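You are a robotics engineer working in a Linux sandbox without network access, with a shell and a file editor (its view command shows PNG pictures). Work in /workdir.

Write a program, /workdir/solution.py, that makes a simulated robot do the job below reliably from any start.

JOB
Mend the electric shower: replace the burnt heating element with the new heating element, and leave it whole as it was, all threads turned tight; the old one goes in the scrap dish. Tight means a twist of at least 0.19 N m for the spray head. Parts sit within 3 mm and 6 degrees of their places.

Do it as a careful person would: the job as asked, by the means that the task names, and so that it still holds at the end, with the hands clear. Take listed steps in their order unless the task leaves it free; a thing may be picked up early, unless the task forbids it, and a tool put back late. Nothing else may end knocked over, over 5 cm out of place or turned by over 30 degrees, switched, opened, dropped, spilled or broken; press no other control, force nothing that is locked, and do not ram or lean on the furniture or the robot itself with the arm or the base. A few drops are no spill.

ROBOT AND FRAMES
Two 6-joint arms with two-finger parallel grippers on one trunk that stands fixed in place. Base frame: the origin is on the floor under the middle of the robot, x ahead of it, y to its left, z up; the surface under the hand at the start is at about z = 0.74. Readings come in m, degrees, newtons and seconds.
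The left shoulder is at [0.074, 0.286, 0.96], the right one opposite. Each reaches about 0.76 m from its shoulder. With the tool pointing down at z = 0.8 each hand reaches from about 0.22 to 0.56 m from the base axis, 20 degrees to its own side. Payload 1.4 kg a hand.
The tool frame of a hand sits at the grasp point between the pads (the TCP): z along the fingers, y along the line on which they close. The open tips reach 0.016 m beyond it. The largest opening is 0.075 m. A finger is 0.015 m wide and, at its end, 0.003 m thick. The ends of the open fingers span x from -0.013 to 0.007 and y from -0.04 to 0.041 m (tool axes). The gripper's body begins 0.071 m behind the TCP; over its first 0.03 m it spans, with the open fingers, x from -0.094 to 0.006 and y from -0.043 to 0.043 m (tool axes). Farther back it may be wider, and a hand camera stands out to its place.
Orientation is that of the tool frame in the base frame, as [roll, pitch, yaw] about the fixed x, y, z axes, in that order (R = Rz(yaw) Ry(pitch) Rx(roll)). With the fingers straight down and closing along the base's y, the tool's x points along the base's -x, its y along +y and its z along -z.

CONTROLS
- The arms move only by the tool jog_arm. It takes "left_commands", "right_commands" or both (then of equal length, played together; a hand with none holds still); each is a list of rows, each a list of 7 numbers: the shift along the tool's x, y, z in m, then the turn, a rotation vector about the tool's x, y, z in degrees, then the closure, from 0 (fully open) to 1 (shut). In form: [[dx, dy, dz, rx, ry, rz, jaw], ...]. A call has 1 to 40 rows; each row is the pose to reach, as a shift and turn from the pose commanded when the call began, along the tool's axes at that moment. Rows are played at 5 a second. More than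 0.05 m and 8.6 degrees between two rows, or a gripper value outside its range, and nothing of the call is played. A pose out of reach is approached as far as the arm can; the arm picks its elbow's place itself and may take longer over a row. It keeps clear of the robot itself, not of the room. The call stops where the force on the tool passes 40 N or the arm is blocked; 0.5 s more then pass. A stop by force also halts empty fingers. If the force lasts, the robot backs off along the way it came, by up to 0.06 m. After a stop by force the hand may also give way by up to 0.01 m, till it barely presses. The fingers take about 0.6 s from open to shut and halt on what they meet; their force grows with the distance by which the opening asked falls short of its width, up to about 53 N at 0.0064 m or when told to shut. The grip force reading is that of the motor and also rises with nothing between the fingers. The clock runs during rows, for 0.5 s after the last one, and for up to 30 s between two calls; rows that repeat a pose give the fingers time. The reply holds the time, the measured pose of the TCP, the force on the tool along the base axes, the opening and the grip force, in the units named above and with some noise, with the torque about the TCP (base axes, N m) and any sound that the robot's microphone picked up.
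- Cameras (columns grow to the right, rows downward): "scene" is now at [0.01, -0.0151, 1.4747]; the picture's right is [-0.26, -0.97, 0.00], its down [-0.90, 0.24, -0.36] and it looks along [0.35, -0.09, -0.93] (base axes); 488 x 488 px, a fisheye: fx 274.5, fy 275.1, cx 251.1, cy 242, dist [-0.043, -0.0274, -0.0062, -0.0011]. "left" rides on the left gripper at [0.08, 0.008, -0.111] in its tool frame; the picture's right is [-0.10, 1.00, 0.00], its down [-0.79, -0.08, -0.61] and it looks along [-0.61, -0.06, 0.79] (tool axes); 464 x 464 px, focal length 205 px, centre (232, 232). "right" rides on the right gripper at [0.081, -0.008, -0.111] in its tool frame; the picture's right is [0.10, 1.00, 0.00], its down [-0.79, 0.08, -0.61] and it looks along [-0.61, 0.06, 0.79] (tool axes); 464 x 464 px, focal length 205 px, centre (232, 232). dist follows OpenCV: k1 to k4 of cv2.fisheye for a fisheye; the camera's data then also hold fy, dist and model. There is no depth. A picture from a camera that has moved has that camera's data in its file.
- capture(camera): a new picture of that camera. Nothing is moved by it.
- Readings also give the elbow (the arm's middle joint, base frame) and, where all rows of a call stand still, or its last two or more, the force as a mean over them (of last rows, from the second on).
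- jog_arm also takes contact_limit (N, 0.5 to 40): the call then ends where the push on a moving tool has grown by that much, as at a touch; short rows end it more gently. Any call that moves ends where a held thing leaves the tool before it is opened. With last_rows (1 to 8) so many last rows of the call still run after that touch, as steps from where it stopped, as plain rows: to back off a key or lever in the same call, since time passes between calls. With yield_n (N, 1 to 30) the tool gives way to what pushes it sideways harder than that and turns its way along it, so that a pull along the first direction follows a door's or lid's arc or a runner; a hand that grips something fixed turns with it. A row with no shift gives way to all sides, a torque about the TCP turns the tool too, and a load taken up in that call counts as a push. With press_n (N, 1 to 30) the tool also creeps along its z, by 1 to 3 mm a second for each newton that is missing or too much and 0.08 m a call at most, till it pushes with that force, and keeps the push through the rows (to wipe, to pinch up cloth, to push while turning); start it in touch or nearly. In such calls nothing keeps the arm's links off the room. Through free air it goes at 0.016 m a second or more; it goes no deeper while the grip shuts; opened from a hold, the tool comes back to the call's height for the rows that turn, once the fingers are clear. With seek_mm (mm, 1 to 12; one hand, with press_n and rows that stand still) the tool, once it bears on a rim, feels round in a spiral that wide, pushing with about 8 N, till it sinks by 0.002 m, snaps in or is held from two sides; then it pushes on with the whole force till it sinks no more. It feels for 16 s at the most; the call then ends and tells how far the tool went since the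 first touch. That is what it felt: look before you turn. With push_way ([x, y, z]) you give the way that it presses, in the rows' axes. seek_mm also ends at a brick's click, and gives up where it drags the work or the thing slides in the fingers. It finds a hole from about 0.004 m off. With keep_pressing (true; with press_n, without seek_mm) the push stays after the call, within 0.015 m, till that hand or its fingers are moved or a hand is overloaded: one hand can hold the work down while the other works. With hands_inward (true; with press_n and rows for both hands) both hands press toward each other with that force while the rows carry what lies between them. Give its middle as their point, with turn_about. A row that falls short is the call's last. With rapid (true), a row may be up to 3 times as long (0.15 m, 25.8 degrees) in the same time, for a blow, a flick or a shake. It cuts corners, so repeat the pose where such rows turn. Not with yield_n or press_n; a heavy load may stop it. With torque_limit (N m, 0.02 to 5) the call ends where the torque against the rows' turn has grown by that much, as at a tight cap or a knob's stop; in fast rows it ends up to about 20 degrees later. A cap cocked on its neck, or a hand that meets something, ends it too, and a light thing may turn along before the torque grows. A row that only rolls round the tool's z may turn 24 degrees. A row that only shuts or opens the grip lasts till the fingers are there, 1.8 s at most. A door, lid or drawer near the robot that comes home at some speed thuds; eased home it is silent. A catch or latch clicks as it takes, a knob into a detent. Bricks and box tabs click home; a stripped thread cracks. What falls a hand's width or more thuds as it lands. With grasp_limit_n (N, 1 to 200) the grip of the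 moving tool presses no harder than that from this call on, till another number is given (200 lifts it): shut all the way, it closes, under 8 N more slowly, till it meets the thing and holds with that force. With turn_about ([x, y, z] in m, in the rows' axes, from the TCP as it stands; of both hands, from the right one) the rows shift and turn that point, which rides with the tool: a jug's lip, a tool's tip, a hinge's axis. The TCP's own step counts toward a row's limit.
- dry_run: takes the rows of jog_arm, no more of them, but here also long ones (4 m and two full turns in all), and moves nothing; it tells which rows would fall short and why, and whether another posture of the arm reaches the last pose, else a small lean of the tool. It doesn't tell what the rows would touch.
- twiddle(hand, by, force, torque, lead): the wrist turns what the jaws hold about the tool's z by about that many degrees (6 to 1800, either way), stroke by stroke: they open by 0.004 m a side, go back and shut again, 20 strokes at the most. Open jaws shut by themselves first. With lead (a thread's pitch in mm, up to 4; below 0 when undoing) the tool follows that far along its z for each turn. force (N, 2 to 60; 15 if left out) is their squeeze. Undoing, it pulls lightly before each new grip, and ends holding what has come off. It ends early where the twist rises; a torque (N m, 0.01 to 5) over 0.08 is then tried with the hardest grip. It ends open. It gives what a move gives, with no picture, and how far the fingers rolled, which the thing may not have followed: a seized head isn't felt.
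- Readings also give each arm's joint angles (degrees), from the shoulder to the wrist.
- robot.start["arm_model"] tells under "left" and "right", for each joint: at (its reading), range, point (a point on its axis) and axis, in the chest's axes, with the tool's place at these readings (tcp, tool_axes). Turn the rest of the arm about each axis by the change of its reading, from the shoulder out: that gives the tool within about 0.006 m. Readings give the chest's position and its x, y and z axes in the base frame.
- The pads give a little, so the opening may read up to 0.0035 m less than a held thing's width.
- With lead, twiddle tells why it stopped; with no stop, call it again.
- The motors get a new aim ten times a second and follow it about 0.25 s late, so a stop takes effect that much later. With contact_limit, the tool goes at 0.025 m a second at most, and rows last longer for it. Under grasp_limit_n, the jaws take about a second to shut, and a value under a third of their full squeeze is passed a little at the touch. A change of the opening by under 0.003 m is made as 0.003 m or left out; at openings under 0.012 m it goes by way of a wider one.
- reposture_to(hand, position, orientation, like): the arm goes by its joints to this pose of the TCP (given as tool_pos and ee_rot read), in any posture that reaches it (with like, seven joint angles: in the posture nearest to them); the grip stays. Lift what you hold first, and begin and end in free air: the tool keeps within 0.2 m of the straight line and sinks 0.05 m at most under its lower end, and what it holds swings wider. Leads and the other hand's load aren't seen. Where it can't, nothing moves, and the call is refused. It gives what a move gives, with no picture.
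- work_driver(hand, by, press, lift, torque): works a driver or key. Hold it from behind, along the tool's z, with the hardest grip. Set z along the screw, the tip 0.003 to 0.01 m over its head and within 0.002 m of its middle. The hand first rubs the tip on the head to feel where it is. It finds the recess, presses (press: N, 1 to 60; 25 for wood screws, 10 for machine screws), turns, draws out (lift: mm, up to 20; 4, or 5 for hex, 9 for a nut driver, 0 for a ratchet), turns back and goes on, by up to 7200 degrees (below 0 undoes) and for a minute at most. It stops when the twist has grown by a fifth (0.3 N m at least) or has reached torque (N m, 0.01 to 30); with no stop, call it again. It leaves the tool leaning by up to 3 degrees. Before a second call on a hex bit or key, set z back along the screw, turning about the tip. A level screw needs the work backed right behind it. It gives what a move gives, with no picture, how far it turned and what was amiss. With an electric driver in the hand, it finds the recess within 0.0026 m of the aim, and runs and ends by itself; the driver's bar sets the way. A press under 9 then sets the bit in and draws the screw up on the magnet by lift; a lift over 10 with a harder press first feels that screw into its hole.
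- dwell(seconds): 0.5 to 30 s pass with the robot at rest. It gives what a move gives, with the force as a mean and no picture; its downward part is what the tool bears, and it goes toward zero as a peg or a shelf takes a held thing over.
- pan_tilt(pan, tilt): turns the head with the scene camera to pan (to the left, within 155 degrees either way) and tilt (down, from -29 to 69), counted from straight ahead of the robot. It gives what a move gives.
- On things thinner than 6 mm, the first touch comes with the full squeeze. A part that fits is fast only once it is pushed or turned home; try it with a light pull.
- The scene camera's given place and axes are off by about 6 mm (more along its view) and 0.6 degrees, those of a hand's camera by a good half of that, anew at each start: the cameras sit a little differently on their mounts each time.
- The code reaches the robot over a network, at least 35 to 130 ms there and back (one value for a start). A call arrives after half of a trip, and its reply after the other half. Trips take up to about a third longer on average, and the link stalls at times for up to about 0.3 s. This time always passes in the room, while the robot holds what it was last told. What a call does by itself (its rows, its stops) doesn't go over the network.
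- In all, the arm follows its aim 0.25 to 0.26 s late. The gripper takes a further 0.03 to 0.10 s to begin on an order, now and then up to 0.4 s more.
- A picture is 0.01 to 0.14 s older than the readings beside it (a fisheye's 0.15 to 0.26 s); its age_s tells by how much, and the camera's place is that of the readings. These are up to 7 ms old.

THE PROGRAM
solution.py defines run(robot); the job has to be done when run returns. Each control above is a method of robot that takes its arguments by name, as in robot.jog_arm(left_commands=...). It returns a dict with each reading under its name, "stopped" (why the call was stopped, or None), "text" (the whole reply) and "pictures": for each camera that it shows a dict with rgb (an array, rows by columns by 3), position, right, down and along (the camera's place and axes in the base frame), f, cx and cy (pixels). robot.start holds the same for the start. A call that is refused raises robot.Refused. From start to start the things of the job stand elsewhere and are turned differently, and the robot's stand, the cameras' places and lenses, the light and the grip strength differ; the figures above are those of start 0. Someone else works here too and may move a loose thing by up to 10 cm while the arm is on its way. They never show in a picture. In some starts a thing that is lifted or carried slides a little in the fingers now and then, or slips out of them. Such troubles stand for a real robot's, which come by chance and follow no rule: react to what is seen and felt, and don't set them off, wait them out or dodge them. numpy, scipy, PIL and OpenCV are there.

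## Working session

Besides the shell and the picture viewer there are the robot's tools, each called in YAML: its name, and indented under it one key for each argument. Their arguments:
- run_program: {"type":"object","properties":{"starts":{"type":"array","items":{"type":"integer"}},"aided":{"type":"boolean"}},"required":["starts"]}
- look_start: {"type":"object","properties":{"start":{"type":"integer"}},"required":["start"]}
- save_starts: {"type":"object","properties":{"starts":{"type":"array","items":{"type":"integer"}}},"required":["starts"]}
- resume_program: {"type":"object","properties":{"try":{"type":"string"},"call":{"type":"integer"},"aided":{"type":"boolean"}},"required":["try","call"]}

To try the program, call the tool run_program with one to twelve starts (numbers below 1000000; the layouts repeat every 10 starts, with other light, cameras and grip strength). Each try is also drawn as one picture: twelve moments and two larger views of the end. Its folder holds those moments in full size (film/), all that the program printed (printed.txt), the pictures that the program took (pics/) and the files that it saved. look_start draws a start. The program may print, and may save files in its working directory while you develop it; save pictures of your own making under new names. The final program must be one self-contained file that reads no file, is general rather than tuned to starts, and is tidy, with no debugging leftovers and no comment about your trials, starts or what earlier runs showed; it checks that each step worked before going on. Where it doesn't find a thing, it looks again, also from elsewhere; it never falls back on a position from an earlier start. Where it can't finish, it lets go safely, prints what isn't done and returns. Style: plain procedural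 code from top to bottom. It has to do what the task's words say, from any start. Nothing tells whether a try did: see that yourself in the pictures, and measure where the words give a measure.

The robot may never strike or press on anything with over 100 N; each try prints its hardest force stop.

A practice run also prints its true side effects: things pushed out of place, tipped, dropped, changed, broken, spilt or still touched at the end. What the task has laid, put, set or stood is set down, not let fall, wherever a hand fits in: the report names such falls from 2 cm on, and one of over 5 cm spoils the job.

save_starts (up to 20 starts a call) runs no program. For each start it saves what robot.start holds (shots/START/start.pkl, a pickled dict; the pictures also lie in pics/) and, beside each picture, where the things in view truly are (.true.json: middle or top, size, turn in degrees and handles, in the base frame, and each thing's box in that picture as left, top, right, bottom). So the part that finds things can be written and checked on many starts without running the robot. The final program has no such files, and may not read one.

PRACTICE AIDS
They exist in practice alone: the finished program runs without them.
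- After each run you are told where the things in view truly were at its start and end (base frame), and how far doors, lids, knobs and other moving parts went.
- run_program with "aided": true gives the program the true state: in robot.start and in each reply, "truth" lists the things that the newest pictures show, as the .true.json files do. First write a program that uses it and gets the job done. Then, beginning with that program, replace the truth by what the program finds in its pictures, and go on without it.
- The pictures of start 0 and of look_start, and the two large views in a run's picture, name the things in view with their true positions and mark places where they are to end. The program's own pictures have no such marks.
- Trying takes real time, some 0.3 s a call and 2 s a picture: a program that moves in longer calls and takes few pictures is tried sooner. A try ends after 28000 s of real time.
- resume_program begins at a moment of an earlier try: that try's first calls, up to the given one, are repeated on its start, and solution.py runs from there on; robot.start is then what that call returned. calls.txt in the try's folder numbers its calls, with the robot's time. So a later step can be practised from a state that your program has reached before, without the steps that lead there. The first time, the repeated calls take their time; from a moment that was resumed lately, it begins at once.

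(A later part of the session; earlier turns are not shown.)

```bash
cd /workdir && ls src && wc -l src/*.py && grep -n "== d0" runs/060_start63/log.txt | head && awk '/== d0/{f=1} f' runs/060_start63/log.txt | cut -c1-200 | head -120
```

```text
a_base.py
b_vision.py
c_find.py
d_handle.py
dbg.py
e_job.py
  319 src/a_base.py
  324 src/b_vision.py
  262 src/c_find.py
  316 src/d_handle.py
   79 src/dbg.py
  493 src/e_job.py
 1793 total
32:== d0 call 120 t=196.1 electric  [0.377, -0.022, 0.77] y-74.0 t0 [0.74, 0.8] | baffle pl [0.382, -0.04, 0.828] y-74.0 t0 [0.815, 0.84] | new heati [0.465, -0.263, 0.771] y-89.0 t0 [0.747, 0.796] | heating c [0.382, -0.039, 0.793] y-74.0 t0 [0.765, 0.821] | spray hea [0.313, -0.238, 0.786] y169.0 t136 [0.704, 0.869] | card hold [0.465, -0.264, 0.747] y-90.0 t0 [0.74, 0.754] | scrap dis [0.486, 0.239, 0.752] y-64.0 t0 [0.74, 0.765]
== d0 call 120 t=196.1 electric  [0.377, -0.022, 0.77] y-74.0 t0 [0.74, 0.8] | baffle pl [0.382, -0.04, 0.828] y-74.0 t0 [0.815, 0.84] | new heati [0.465, -0.263, 0.771] y-89.0 t0 [0.747, 0.796] | hea
   dish [493.2 237.1 744. ] [100.6 134.2]
  #123 t197 locate/look_down_at/jaws r n1 p[ 256.6 -379.5  978.9] lag[ 3.9  1.  -3.1][-0.3 -0.3 -0.1] F[-0.1, -1.0, 1.0] T[0.0, -0.02, 0.01] w0.0746 
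  #125 t199 look_down_at/travel r n7 p[ 341.  -238.6  889.2] lag[1.3 1.7 2.7][ 0.3 -0.1  0. ] F[1.4, -0.4, 1.0] T[0.0, 0.09, 0.02] w0.0746 
v5 locate/see_near/see_loose share 0.27 [ 312.4 -241.9  794.1] yaw-136.0 tilt[-45.2 -29.4]
v6 see_near/see_loose/improved share 0.48 [ 312.7 -249.7  782.9] yaw-158.4 tilt[-32.5  -2.3]
v7 see_near/see_loose/improved share 0.45 [ 313.4 -248.8  781.7] yaw-158.4 tilt[-32.7  -2.2]
  #128 t204 fetch/pick_up/jaws r n1 p[ 341.  -238.7  889.3] lag[1.3 1.6 2.8][ 0.3 -0.1  0. ] F[0.4, -0.5, -0.2] T[0.01, -0.01, -0.02] w0.0746 
  #129 t206 fetch/pick_up/travel r n4 p[ 274.4 -251.   886.4] lag[ 1.  -0.6  1.1][-0.1  0.3 -0. ] F[2.0, -0.4, 2.3] T[0.01, 0.1, 0.02] w0.0746 
v8 fetch/pick_up/see_loose share 0.46 [ 315.5 -249.2  777.1] yaw-157.0 tilt[-35.5   1.9]
v9 pick_up/see_loose/improved share 0.51 [ 331.1 -252.   758.2] yaw-155.8 tilt[-38.7   0.6]
v10 pick_up/see_loose/improved share 0.59 [ 337.3 -252.3  749.5] yaw-156.5 tilt[-37.5  -1.4]
  #131 t208 fetch/pick_up/settle r n4 p[ 291.1 -250.5  840.6] lag[-1.7  0.8 18.3][0.1 0.8 0.5] F[-0.5, 0.0, 2.4] T[-0.02, 0.08, 0.03] w0.0746 right hand out of reach, approached as far as the arm can:
TROUBLE recover a move was stopped: out of reach
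  #132 t208 experiment/get_clear/relax l n1 p[239.7 337.3 982.2] lag[ 0.  -0.1 -2. ][0. 0. 0.] F[0.3, 0.7, 0.3] T[-0.04, -0.01, 0.05] w0.0741 
  #132 t208 experiment/get_clear/relax r n1 p[ 290.6 -250.7  840.4] lag[-0.5 -0.2 -2.2][-0.1  0.2  0. ] F[0.6, 0.6, 0.1] T[0.03, 0.05, 0.02] w0.0746 
  #133 t209 experiment/get_clear/jaws r n1 p[ 290.6 -250.7  840.4] lag[-0.5 -0.2 -2.2][-0.1  0.2  0. ] F[1.1, 0.6, 0.0] T[0.02, 0.0, 0.0] w0.0746 
  #134 t210 experiment/get_clear r n3 p[ 268.4 -253.1  861.9] lag[-2.7 -1.4 -4.1][-0.4  0.4  0. ] F[0.5, -0.9, -1.5] T[0.05, -0.03, 0.04] w0.0746 
  #135 t211 experiment/get_clear/jaws l n1 p[239.6 337.3 982.2] lag[-0.1 -0.1 -2. ][0. 0. 0.] F[-0.5, -0.2, -1.1] T[0.01, -0.04, 0.05] w0.0741 
  #136 t212 get_clear/lift r n3 p[ 268.1 -252.9  876.3] lag[ -2.5  -1.  -28.4][-0.2  0.2  0.1] F[0.7, -0.6, 0.0] T[0.0, -0.01, -0.03] w0.0746 right hand out of reach, approached as far as the arm can:
TROUBLE recover a move was stopped: out of reach
  #137 t213 experiment/get_clear/relax l n1 p[239.7 337.3 982.2] lag[ 0.  0. -2.][0. 0. 0.] F[-0.5, -0.4, 0.3] T[-0.02, 0.0, 0.02] w0.0741 
  #137 t213 experiment/get_clear/relax r n1 p[ 268.8 -252.7  877.1] lag[ 0.7  0.2 -1.2][ 0.  -0.1 -0. ] F[0.2, -0.1, 0.2] T[0.02, 0.0, 0.0] w0.0746 
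  #138 t214 experiment/get_clear/jaws r n1 p[ 268.8 -252.7  877.1] lag[ 0.7  0.2 -1.2][ 0.  -0.1 -0. ] F[0.0, 0.4, 0.2] T[0.03, 0.01, 0.01] w0.0746 
  #139 t214 experiment/get_clear r n3 p[ 268.8 -252.7  877.1] lag[ 20.6   1.4 -24.4][-0.  -0.1  0. ] F[-0.3, -0.3, -1.0] T[0.03, -0.01, 0.0] w0.0746 right hand out of reach, approached as far as the a
TROUBLE recover a move was stopped: out of reach
left offset [ 1.4 -0.4  0.8 -2.5  1.6 -2.2] mount [-1.3  0.6  4.3]
right offset [-0.7 -0.2  0.8  0.2  0.2  2.6] mount [ 0.  -0.3  2.3]
```

```bash
cd /workdir && cat src/d_handle.py
```

```text
# ---------------------------------------------------------------- handling loose parts

HIGH = TABLE_Z + 0.18                            # the open fingers clear the whole shower at this height
MEETING = np.array([0.45, 0.0, TABLE_Z + 0.12])  # where the hands pass a part or show it to each other
TOWARD = {'left': 90, 'right': -90}              # headings from there to the arms' sides
FLATTEST = 78                                    # slant to which the wrists can bring a part there
SIDE_GRIP = 0.014                                # height on a lying part where it is taken across
HEAD_WALL = 0.004                                # thickness of the spray head's wall
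BULGES = [(0.08, 0, -0.111), (-0.07, 0, -0.1), (0, 0, -0.1)]  # camera and body of the gripper


def grasp(part, T, heading, lean=None):
    """Tool pose that holds an upright part by its top."""
    return T @ pointing(UP * part['grip'], heading - bearing(T[:3, 0]), part['lean'] if lean is None else lean)


def side_grasp(T, lean, heading=0):
    """Tool pose that holds a lying part across its foot; the heading is counted from the way its top points."""
    return pointing(apply(T, UP * SIDE_GRIP), bearing(T[:3, 2]) + heading, lean + 90 - tilt(T))


def cross_grasp(part, T, lean, heading):
    """Tool pose that holds a part across its upper half from above, however it leans."""
    return pointing(apply(T, UP * 0.7 * part['height']), bearing(T[:3, 2]) + heading, lean)


def wall_grasp(T, heading, lean, side):
    """Tool pose that pinches the wall of the upturned spray head, to one side of its middle."""
    return pointing(apply(T, UP * 0.007), heading, lean) @ pose((0, side * (HEAD['radius'] - HEAD_WALL / 2), 0))


def upturned(part, T):
    return part is HEAD and tilt(T) > 110


def opening_for(width):
    return min(OPEN, width + 0.024)


def obstacles():
    """Place, radius and height of what stands tall on the table."""
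    shower = JOB['shower']
    things = [(shower[:3, 3], 0.058, top_of_shower()), (apply(shower, (0.085, 0, 0)), 0.035, 0.045)]
    return things + [(JOB['places'][part['name']][:3, 3], part['radius'], part['height'])
                     for part in (HEAD, BAFFLE, CHAMBER) if part['name'] in JOB['places']]


def top_of_shower():
    return max([0.06] + [part['seat'] + part['height'] for part in JOB['fitted']])


def roomy(T):
    return all(length(point[:2] - place[:2]) > radius + 0.05 or point[2] > TABLE_Z + height + 0.035
               for point in apply(T, BULGES) for place, radius, height in obstacles())


def close_on(hand, part, T, width):
    grip(hand, width, part['name'])
    ARMS[hand].update(part=part, held=inverse(tool(hand)) @ T)


def can_fit(hand, part):
    """Only the right hand can put on the spray head, as the left one has to watch."""
    return hand == 'right' or part is not HEAD


def holder_of(part):
    return next((hand for hand in OTHER if ARMS[hand]['part'] is part), None)


def lean_on(hand):
    """Angle between the fingers and the held part's axis; above zero with the camera toward the part's foot."""
    axis = ARMS[hand]['held'][:3, 2]
    return float(np.degrees(np.arctan2(-axis[0], -axis[2])))


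def held_at(hand):
    """Height on the held part at which the pads are."""
    return apply(inverse(ARMS[hand]['held']), PAD)[2]


def let_go(hand):
    jaws(hand, opening_for(ARMS[hand]['gripped']))
    ARMS[hand]['part'] = None


def choose_hold(hand, part, T):
    """The best grip that is to be had on a loose part, as a function from the part's pose to the tool's."""
    headings = [facing(hand, T[:3, 3]) + swing for swing in (0, 40, -40, 75, -75)]
    if tilt(T) < (40 if can_roll(part) else 60):
        holds = [partial(grasp, part, heading=heading, lean=part['lean'] + more)
                 for mores in ((0, 10), (20, 30, -10, -20, -35, 45)) for heading in headings for more in mores]
    elif upturned(part, T):
        way, level = bearing(T[:3, 2]), [(heading, -18) for heading in headings]
        stances = level if tilt(T) > 165 else [(way, 162 - tilt(T)), (way + 180, -15), (way + 180, 0)]
        holds = [partial(wall_grasp, heading=heading, lean=lean, side=side) for heading, lean in stances for side in (1, -1)]
        holds = [hold for hold in holds if length(hold(T)[:2, 3] - JOB['shower'][:2, 3]) > 0.09]
    elif on_shower(part, T):
        holds = [partial(cross_grasp, part, lean=lean, heading=heading) for lean in (0, 15) for heading in (180, 0)]
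    else:
        holds = [partial(side_grasp, lean=lean, heading=heading)
                 for heading, leans in ((0, (30, 20, 10, 0)), (180, (30, 20, 10, 0, 40)), (0, (40, -15)), (180, (-15,)))
                 for lean in leans]
    for margin in (8, 4):
        for hold in holds:
            if roomy(hold(T)) and feasible(hand, raised(hold(T), 0.04), hold(T), margin=margin):
                return hold
    raise RuntimeError(f'the {part["name"]} is out of reach')


def pick_up(part):
    """Take a loose part with the nearer hand and lift it a little."""
    T = JOB['places'].pop(part['name']) if part['name'] in JOB['places'] else locate(part)
    hand = 'right' if part is HEAD or on_shower(part, T) else nearer_hand(T[:3, 3])
    rest(OTHER[hand])
    hold, width = choose_hold(hand, part, T), HEAD_WALL if upturned(part, T) else part['width']
    jaws(hand, opening_for(width))
    travel(hand, raised(hold(T), 0.04), HIGH - 0.04)
    JOB['last seen'][part['name']], T = middle_of(part, T), see_loose(look(hand), part, [T])
    require(T is not None, f'the {part["name"]} is not where it was')
    move(hand, settle(hand, raised(hold(T), 0.016)) @ raised(hold(T), -0.002 * (tilt(T) > 60)))
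    close_on(hand, part, T, width)
    lift(hand, 0.035)
    cam = look(hand)
    T = see_held(hand, part, cam)
    if part is CHAMBER and tilt(T) > 40 and ends_mixed_up(cam, T):
        ARMS[hand]['held'] = ARMS[hand]['held'] @ flipped(part)


def lowest(part, T):
    """Height of the lowest point of a part in a pose."""
    return T[2, 3] + min(0, T[2, 2] * part['height']) - part['radius'] * np.hypot(T[0, 2], T[1, 2])


def carry(hand, T):
    """Bring the held part to a pose, just high enough to pass safely over what stands on the way."""
    part, held = ARMS[hand]['part'], ARMS[hand]['held']
    now, floor = ARMS[hand]['aim'] @ held, TABLE_Z + 0.035
    line = np.linspace(now[:2, 3], T[:2, 3], 30)
    for place, radius, height in obstacles():
        if np.linalg.norm(line - place[:2], axis=1).min() < radius + part['radius'] + 0.03:
            floor = max(floor, TABLE_Z + height + 0.026)
    stations = [within_reach(hand, raised(end, floor - lowest(part, end)) @ inverse(held))
                for end in (now, T) if lowest(part, end) < floor]
    move(hand, *stations, T @ inverse(held), step=0.02)


def set_down(hand, T, check=True):
    """Carry the held part to a pose on the table, put it down and take the hand away."""
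    part = ARMS[hand]['part']
    carry(hand, raised(T, 0.015))
    if check:
        see_held(hand, part)
    goal = T @ inverse(ARMS[hand]['held'])
    move(hand, raised(goal, 0.01), raised(goal, -0.004), step=0.005)
    let_go(hand)
    JOB['places'][part['name']] = T
    lift(hand, 0.045)


def spot_for(hand, near, suits):
    """A free place for the held part, clear of the shower and, if the part is to stay there, of the way to its pipe."""
    part, avoid = ARMS[hand]['part'], [(place, radius + 0.015) for place, radius, _ in obstacles()]
    if can_fit(hand, part):
        avoid += [(apply(JOB['shower'], (x, 0, 0)), 0.11) for x in (0.12, 0.22)]
    return free_spot(np.array(near), part['radius'] + 0.04, suits, avoid)


def park(hand):
    """Stand the held part on its lower end on a free place of the table, well away from the robot's body."""
    part, held = ARMS[hand]['part'], ARMS[hand]['held']
    end_up = flipped(part) if abs(lean_on(hand)) > 90 else np.eye(4)

    def standing(place):
        return upright(place, facing(hand, place) - heading_of(end_up @ inverse(held))) @ end_up

    def suits(place):
        return place[0] > 0.305 and reachable(hand, *(raised(standing(place), rise) @ inverse(held) for rise in (0, 0.06)))

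    set_down(hand, standing(spot_for(hand, (0.32, 0.7 * REST[hand][1]), suits)))


def laid_at(hand, place, swing=0):
    """Pose, as flat as the hand can make it, in which the held part touches down to lie at a place; or None."""
    part, held, way = ARMS[hand]['part'], ARMS[hand]['held'], facing(hand, place) + swing
    for lean in sorted(range(-15, 51, 5), key=lambda lean: abs((pointing(place, way, lean) @ held)[2, 2]))[:4]:
        T = pointing(place, way, lean) @ held
        T = pose(place - 0.02 * unit(T[:3, 2] * (1, 1, 0)) + UP * (T[2, 3] - lowest(part, T)), T[:3, :3])
        if reachable(hand, T @ inverse(held), raised(T, 0.04) @ inverse(held), margin=4):
            return T
    return None


def lay(hand, T):
    """Lay the held part down, take the hand away and see from above how the part has come to lie."""
    part, goal = ARMS[hand]['part'], T @ inverse(ARMS[hand]['held'])
    carry(hand, raised(T, 0.04))
    move(hand, goal, step=0.01)
    let_go(hand)
    place = JOB['last seen'][part['name']] = middle_of(part, T)
    clear = raised(goal @ pose((0, 0, -0.03)), 0.02)
    move(hand, within_reach(hand, clear), within_reach(hand, raised(clear, 0.04)))
    cam = look_down_at(hand, place)
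    T = see_loose(cam, part, [way for way in ways_to_rest(part, place) if way[:3, 2] @ T[:3, 2] > -0.3], window=22)
    require(T is not None, f'the {part["name"]} is not where it was laid')
    JOB['places'][part['name']] = T
    return cam


def turn_round(hand):
    """Lay a part that is held the wrong way down again, so that it can be taken across its foot."""
    part, held = ARMS[hand]['part'], ARMS[hand]['held']

    def laid(place):
        for swing in (0, 100, -100):
            T = laid_at(hand, place, swing) if nearer_hand(place) == hand else None
            if T is not None and roomy(T @ inverse(held)):
                take = side_grasp(slanting(part, place + UP * part['radius'], 90, bearing(T[:3, 2])), 10)
                if roomy(take) and reachable(hand, take, raised(take, 0.04), margin=10):
                    return T
        return None

    lay(hand, laid(spot_for(hand, (0.45, REST[hand][1] / 2), lambda place: laid(place) is not None)))


def top_grasp(part, T):
    """Tool pose that holds a slanting part by its top, the camera underneath."""
    return pointing(apply(T, UP * part['grip']), bearing(T[:3, 2]) + 180, min(tilt(T), FLATTEST) + part['lean'])


def see_offered(hand, giver, cam, behind=()):
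    """Pose of the part in the other hand as this hand's camera sees it."""
    arm = ARMS[giver]
    T, share = search(cam, arm['part']['shape'], [tool(giver) @ arm['held']], (8, 8, 8, 1.5, 1.5, 1), behind,
                      window=16, scales=np.linspace(0.85, 1.3, 4 if can_roll(arm['part']) else 13))
    require(share > FOUND, f'the {hand} hand does not see the {arm["part"]["name"]}')
    return T


def see_in_depth(hand, giver, stand):
    """Pose of the part in the other hand, its top put where the lines of sight from two stands cross."""
    top, flats, sums = UP * ARMS[giver]['part']['height'], 0, 0
    for aside in (-0.06, 0.02):
        travel(hand, pose((aside, 0, 0)) @ stand, HIGH - 0.04)
        cam = dict(look(hand), any_light=ARMS[giver]['part'] is HEAD)
        T, eye = see_offered(hand, giver, cam), cam['at'][:3, 3]
        sight = unit(apply(T, top) - eye)
        flat = np.eye(3) - np.outer(sight, sight)
        flats, sums = flats + flat, sums + flat @ eye
    shift = np.linalg.solve(flats, sums) - apply(T, top)
    say('   crossing', shift * 1000)
    require(length(shift) < 0.03, f'the two views of the {ARMS[giver]["part"]["name"]} do not agree')
    return pose(shift) @ T


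def hand_over(giver):
    """Pass a part that is held by its foot to the other hand, which takes it by its top."""
    taker, part, held = OTHER[giver], ARMS[giver]['part'], ARMS[giver]['held']
    carry(giver, pointing(MEETING + UP * 0.08 * (part is HEAD), TOWARD[taker], min(85, lean_on(giver) - 60)) @ held)
    jaws(taker, opening_for(part['width']))
    T = see_in_depth(taker, giver, top_grasp(part, see_held(giver, part)) @ pose((0, 0, -0.04)))
    goal = top_grasp(part, T)
    move(taker, settle(taker, goal @ pose((0, 0, -0.016)), way=-goal[:3, 2]) @ goal @ pose((0, 0, 0.003)))
    close_on(taker, part, T, part['width'])
    let_go(giver)
    move(giver, ARMS[giver]['aim'] @ pose((0, 0, -0.06)))
    say('   held before', gap(np.eye(4), ARMS[taker]['held'] @ pose(UP * part['grip']))[:3] * 1000)
    see_held(taker, part)
    say('   held after', gap(np.eye(4), ARMS[taker]['held'] @ pose(UP * part['grip']))[:3] * 1000)


def measure_pins(hand):
    """Point the held element's foot at the other hand's camera to learn how its pins are turned."""
    arm, other = ARMS[hand], OTHER[hand]
    shown = pose(MEETING + UP * 0.05) @ turn('yz', (FLATTEST, TOWARD[hand]))
    carry(hand, top_grasp(NEW, shown) @ arm['held'])
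    shown = see_held(hand, NEW)
    spot = ARMS[other]['mount'][:3, 3] + (-0.018, 0, 0.078)
    stand = pointing(shown[:3, 3], bearing(shown[:3, 2]), 167 - tilt(shown)) @ pose(PAD - spot)
    jaws(other, OPEN)
    move(other, stand @ pose((0, 0, -0.06)), stand)
    cam = look(other)
    T = see_offered(other, hand, cam)
    brass = cv2.GaussianBlur(np.log(cam['image'][..., 1] / cam['image'][..., 0]), (0, 0), 3)
    yaws = np.arange(0, 180, 0.5)
    tips = np.array([[(T @ turn('z', yaw) @ pin @ pose(UP * 0.002))[:3, 3] for pin in PIN_PLACES] for yaw in yaws])
    glow = sample(brass, project(cam, tips))
    best = glow.sum(axis=1).argmax()
    say('   pins', yaws[best], glow[best] * 100, np.median(glow) * 100)
    shot(cam, [lathe((0, 0), (1.6, 0, BRASS), (1.6, 0.1, BRASS), at=at) for at in PIN_PLACES], T @ turn('z', yaws[best]), 0, [], 'pins')
    require(glow[best].min() - np.median(glow) > 0.04, 'the pins of the new element are not to be seen')
    arm['held'] = arm['held'] @ turn('z', bearing((inverse(shown) @ T)[:3, 0]) + yaws[best])
    move(other, stand @ pose((0, 0, -0.06)))
    rest(other)


def fetch(part):
    """Get a loose part into a hand that holds it by its top, and tell which hand that is."""
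    for _ in range(12):
        hand = holder_of(part)
        if hand is None:
            pick_up(part)
            continue
        lean = lean_on(hand)
        say('   lean', lean, held_at(hand) * 1000)
        if -6 < lean - part['lean'] < (36 if part is NEW else 16) and can_fit(hand, part):
            return hand
        if 45 < lean < (180 if part is HEAD else 135) and held_at(hand) < SIDE_GRIP + 0.008 and part is not BAFFLE:
            hand_over(hand)
        elif not can_roll(part) or (part is CHAMBER and abs(lean) < 50):
            park(hand)
        else:
            turn_round(hand)
    raise RuntimeError(f'the {part["name"]} cannot be taken the right way round')
```

```bash
cd /workdir && cat src/a_base.py
```

```text
"""Mend the electric shower: open it, change the heating element and close it again.

Things are found by fitting their outlines, drawn as solids of revolution, to the pictures.
Poses are 4 x 4 matrices in the base frame. Drawings are in mm, everything else is in m.
A step that does not work out raises RuntimeError and is then tried again.
"""
from functools import partial

import cv2
import numpy as np
from scipy.optimize import least_squares
from scipy.spatial.transform import Rotation

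TABLE_Z = 0.74
UP = np.array([0.0, 0.0, 1.0])
JOB = {}   # the robot and what is known of the things on the table
ARMS = {}  # state of each arm


# ---------------------------------------------------------------- poses

def pose(place=(0, 0, 0), axes=np.eye(3)):
    T = np.eye(4)
    T[:3, :3], T[:3, 3] = axes, place
    return T


def turn(order, angles):
    return pose(axes=Rotation.from_euler(order, angles, degrees=True).as_matrix())


def inverse(T):
    return np.linalg.inv(T)


def apply(T, points):
    return np.asarray(points) @ T[:3, :3].T + T[:3, 3]


def raised(T, height):
    return pose(UP * height) @ T


def gap(A, B):
    """Shift and rotation vector that lead from pose A to pose B."""
    return np.r_[B[:3, 3] - A[:3, 3], cv2.Rodrigues(B[:3, :3] @ A[:3, :3].T)[0].ravel()]


def nudged(T, change):
    return pose(T[:3, 3] + change[:3], cv2.Rodrigues(np.array(change[3:], float))[0] @ T[:3, :3])


def length(vector):
    return float(np.linalg.norm(vector))


def unit(vectors):
    return vectors / (np.linalg.norm(vectors, axis=-1, keepdims=True) + 1e-12)


def bearing(vector):
    return float(np.degrees(np.arctan2(vector[1], vector[0])))


def wrapped(angle, period=360):
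    return (angle + period / 2) % period - period / 2


def upright(place, yaw=0.0):
    return pose(place) @ turn('z', yaw)


def heading_of(T):
    """Direction toward which a tool leans, or would lean."""
    return bearing(T[:3, 1]) - 90


def tilt(T):
    return float(np.degrees(np.arccos(np.clip(T[2, 2], -1, 1))))


def require(condition, trouble):
    if not condition:
        raise RuntimeError(trouble)


# ---------------------------------------------------------------- arms

JOINTS = [0, 1, 3, 4, 5, 6]
STIFFNESS = np.array([80, 80, 80, 10, 10, 10.0])  # N m per radian
PAD = np.array([-0.0025, 0.0, 0.010])             # middle of the finger pads in the tool frame
OPEN = 0.075
ROWS = 30                                         # in one call
OTHER = {'left': 'right', 'right': 'left'}
REST = {'left': (0.25, 0.34, 0.97), 'right': (0.25, -0.38, 0.97)}
MOUNT = {'left': pose((0.080, 0.008, -0.111)) @ turn('xyz', (-37.76, 0, 95.59)),
         'right': pose((0.081, -0.008, -0.111)) @ turn('xyz', (-37.76, 0, 84.41))}


def pointing(place, yaw, lean=0.0):
    """Tool pose with the pads at a place and the fingers down, leaning toward the yaw."""
    return pose(place) @ turn('yz', (180 - lean, yaw)) @ pose(-PAD)


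def set_up(robot):
    start = robot.start
    chest = pose(start['chest position'], np.array(start['chest axes']).T)
    JOB.clear()
    JOB.update(robot=robot, heard='')
    for hand in OTHER:
        model = start['arm_model'][hand]
        axis, point, at, limits = (np.array(model[key], float)[JOINTS] for key in ('axis', 'point', 'at', 'range'))
        axes = Rotation.from_matrix(np.array(model['tool_axes']).T).as_matrix()
        ARMS[hand] = dict(axis=unit(axis @ chest[:3, :3].T), point=apply(chest, point), at=np.radians(at),
                          limits=np.radians(limits), tool=chest @ pose(model['tcp'], axes),
                          offset=np.zeros(6), mount=MOUNT[hand], jaw=0.0, part=None, held=None, stopped=False)
    take_readings(start)
    for hand in OTHER:
        aim_where_it_is(hand)


def forward(hand, angles):
    """Tool pose and Jacobian for these joint angles."""
    arm, T, axes, points = ARMS[hand], np.eye(4), [], []
    for axis, point, angle in zip(arm['axis'], arm['point'], angles - arm['at']):
        axes.append(T[:3, :3] @ axis)
        points.append(apply(T, point))
        R = cv2.Rodrigues(axis * angle)[0]
        T = T @ pose(point - R @ point, R)
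    T = T @ arm['tool']
    return T, np.hstack([np.cross(axes, T[:3, 3] - np.array(points)), axes]).T


def solve(hand, goal, angles, margin=-10):
    """Joint angles for a tool pose, a margin away from the stops, and whether they reach it."""
    arm = ARMS[hand]
    low, high = (arm['limits'] + arm['offset'][:, None] + np.radians([margin, -margin])).T
    low[2] = max(low[2], np.radians(2 + 2 * margin))
    weight = np.array([1, 1, 1, 0.2, 0.2, 0.2])
    for _ in range(40):
        T, J = forward(hand, angles)
        miss, J = gap(T, goal) * weight, J * weight[:, None]
        if length(miss) < 2e-5:
            break
        change = np.linalg.solve(J.T @ J + 1e-5 * np.eye(6), J.T @ miss)
        angles = np.clip(angles + change / max(1, length(change) / 0.4), low, high)
    return angles, length(miss) < 5e-4


def posture(hand, goal, margin):
    start = np.radians([facing(hand, goal[:3, 3]), 10, 100, 50, 90, 0]) + ARMS[hand]['offset']
    return solve(hand, goal, start, margin)


def reachable(hand, *goals, margin=6):
    return all(posture(hand, goal, margin)[1] for goal in goals)


def feasible(hand, *goals, margin=6):
    """Whether the arm reaches these poses and also keeps clear of the robot itself there."""
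    if not reachable(hand, *goals, margin=margin):
        return False
    poses = [forward(hand, posture(hand, goal, margin)[0] - ARMS[hand]['offset'])[0] for goal in goals]
    verdict = JOB['robot'].dry_run(**rows(hand, [between(hand, ARMS[hand]['sent'], poses[0], 0.5)] + poses))['text']
    return 'short' not in verdict or 'short: row 1 (' in verdict


def facing(hand, place):
    """Direction in which the arm stretches to get to a place."""
    return bearing(place[:2] - ARMS[hand]['point'][0][:2])


def take_readings(reply):
    for hand, arm in ARMS.items():
        read = pose(reply[hand + '_tool_pos']) @ turn('xyz', reply[hand + '_ee_rot'])
        arm['angles'] = solve(hand, read, np.radians(reply[hand + '_joint angles'])[JOINTS])[0]
        arm['width'] = reply[hand + '_width']
    JOB['reply'] = reply
    JOB['heard'] += ' '.join(line for line in reply['text'].splitlines() if line.startswith('heard'))


def tool(hand):
    """Where the tool truly is: the joint readings corrected by their measured offsets."""
    return forward(hand, ARMS[hand]['angles'] + ARMS[hand]['offset'])[0]


def aim_where_it_is(hand):
    arm = ARMS[hand]
    arm.update(sent=forward(hand, arm['angles'])[0], aim=tool(hand), push=np.zeros(3))


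def between(hand, A, B, share):
    """A pose on the way from A to B, on which the wrist rolls through its middle and not against its stops."""
    first, last = (facing(hand, T[:3, 3]) + wrapped(heading_of(T) - facing(hand, T[:3, 3])) for T in (A, B))
    roll = np.r_[np.zeros(5), np.radians(last - first)]
    return nudged(nudged(A, share * gap(A, nudged(B, -roll))), share * roll)


def in_steps(hand, poses, step, swing, least=0.0):
    """Stations from the first pose through the others, at most a step and a swing apart."""
    stations = []
    for A, B in zip(poses, poses[1:]):
        change = 2 * gap(A, between(hand, A, B, 0.5))
        count = int(least + max(length(change[:3]) / step, np.degrees(length(change[3:])) / swing)) + 1
        stations += [between(hand, A, B, (k + 1) / count) for k in range(count)]
    return stations


def path(hand, *goals, push=(0, 0, 0), step=0.03, swing=6.0):
    """Motor poses from the present aim through the goals, while the soft joints build up a push."""
    arm = ARMS[hand]
    stations = in_steps(hand, (arm['aim'],) + goals, step, swing, length(push - arm['push']) / 3 / len(goals))
    angles, poses = arm['angles'] + arm['offset'], [arm['sent']]
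    for station, force in zip(stations, np.linspace(arm['push'], push, len(stations) + 1)[1:]):
        angles, reached = solve(hand, station, angles, 2)
        poses.append(forward(hand, angles - arm['offset'] + force @ forward(hand, angles)[1][:3] / STIFFNESS)[0])
    require(reached, f'a place is out of reach of the {hand} hand')
    arm.update(aim=goals[-1], push=np.array(push, float))
    return in_steps(hand, poses, 0.048, 8.2)


def rows(hand, poses):
    changes = [gap(np.eye(4), inverse(ARMS[hand]['sent']) @ T) for T in poses]
    return {hand + '_commands': [np.r_[x[:3], np.degrees(x[3:]), ARMS[hand]['jaw']].tolist() for x in changes]}


def attempt(paths, **options):
    """Run the paths of one or both hands; returns why they were stopped, if they were."""
    count = max(len(poses) for poses in paths.values())
    for first in range(0, count, ROWS):
        pieces = {hand: (poses + poses[-1:] * count)[first:min(first + ROWS, count)] for hand, poses in paths.items()}
        commands = {key: value for hand in paths for key, value in rows(hand, pieces[hand]).items()}
        take_readings(JOB['robot'].jog_arm(**commands, **options))
        stopped = JOB['reply']['stopped'] or ('out of reach' if 'out of reach' in JOB['reply']['text'] else None)
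        for hand in paths:
            ARMS[hand]['sent'] = pieces[hand][-1]
            if stopped:
                aim_where_it_is(hand)
                ARMS[hand]['stopped'] = True
        if stopped:
            return stopped
    return None


def play(paths):
    stopped = attempt(paths)
    require(not stopped, f'a move was stopped: {stopped}')


def move(hand, *goals, **how):
    play({hand: path(hand, *goals, **how)})


def jaws(hand, opening):
    ARMS[hand]['jaw'] = float(np.clip(1 - opening / OPEN, 0, 1))
    play({hand: [ARMS[hand]['sent']]})


def grip(hand, width, name):
    jaws(hand, 0)
    require(max(0.001, width - 0.006) < ARMS[hand]['width'] < width + 0.003, f'the fingers missed the {name}')
    ARMS[hand]['gripped'] = ARMS[hand]['width']


def still_grips(hand):
    arm = ARMS[hand]
    return arm['width'] > 0.001 and abs(arm['width'] - arm['gripped']) < 0.006


def within_reach(hand, T, margin=3):
    """The pose itself or, where the arm does not get there, the nearest one toward its shoulder."""
    back = apply(turn('z', facing(hand, T[:3, 3])), (-0.01, 0, 0))
    return next((pose(back * k) @ T for k in range(25) if reachable(hand, pose(back * k) @ T, margin=margin)), T)


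def travel(hand, goal, height):
    """Go to a pose by way of a safe height."""
    stations = [within_reach(hand, raised(T, height - T[2, 3]))
                for T in (ARMS[hand]['aim'], goal) if T[2, 3] < height - 0.002]
    move(hand, *stations, goal, step=0.035)


def lift(hand, height):
    move(hand, within_reach(hand, raised(ARMS[hand]['aim'], height)), step=0.015)


def relax(*hands):
    """Take all push and twist out of the arms by aiming them where they are."""
    for hand in hands:
        ARMS[hand].update(aim=within_reach(hand, raised(tool(hand), 0.002)), push=np.zeros(3))
    attempt({hand: path(hand, ARMS[hand]['aim']) for hand in hands})


def renew_aim(hand):
    """After a stop the commanded pose is known only roughly: command it anew as a whole."""
    if not ARMS[hand]['stopped']:
        return
    sent, ARMS[hand]['stopped'] = ARMS[hand]['sent'], False
    angles = Rotation.from_matrix(sent[:3, :3]).as_euler('xyz', degrees=True)
    take_readings(JOB['robot'].reposture_to(hand=hand, position=sent[:3, 3].tolist(), orientation=angles.tolist(),
                                            like=list(JOB['reply'][hand + '_joint angles'])))


def settle(hand, goal, tolerance=0.001, way=UP):
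    """Come to a pose along a way, aiming off until friction leaves the tool on that line."""
    aim = goal
    for _ in range(5):
        move(hand, pose(way * 0.008) @ aim, aim, step=0.02)
        miss = gap(tool(hand), goal)
        if length(np.cross(miss[:3], way)) < tolerance:
            return nudged(aim, 0.5 * miss) @ inverse(goal)
        aim = nudged(aim, 0.8 * miss)
    return aim @ inverse(goal)


def rest(*hands):
    for hand in hands:
        if length(ARMS[hand]['aim'][:3, 3] - REST[hand]) > 0.03:
            travel(hand, pointing(REST[hand], 0), 0.9)
```

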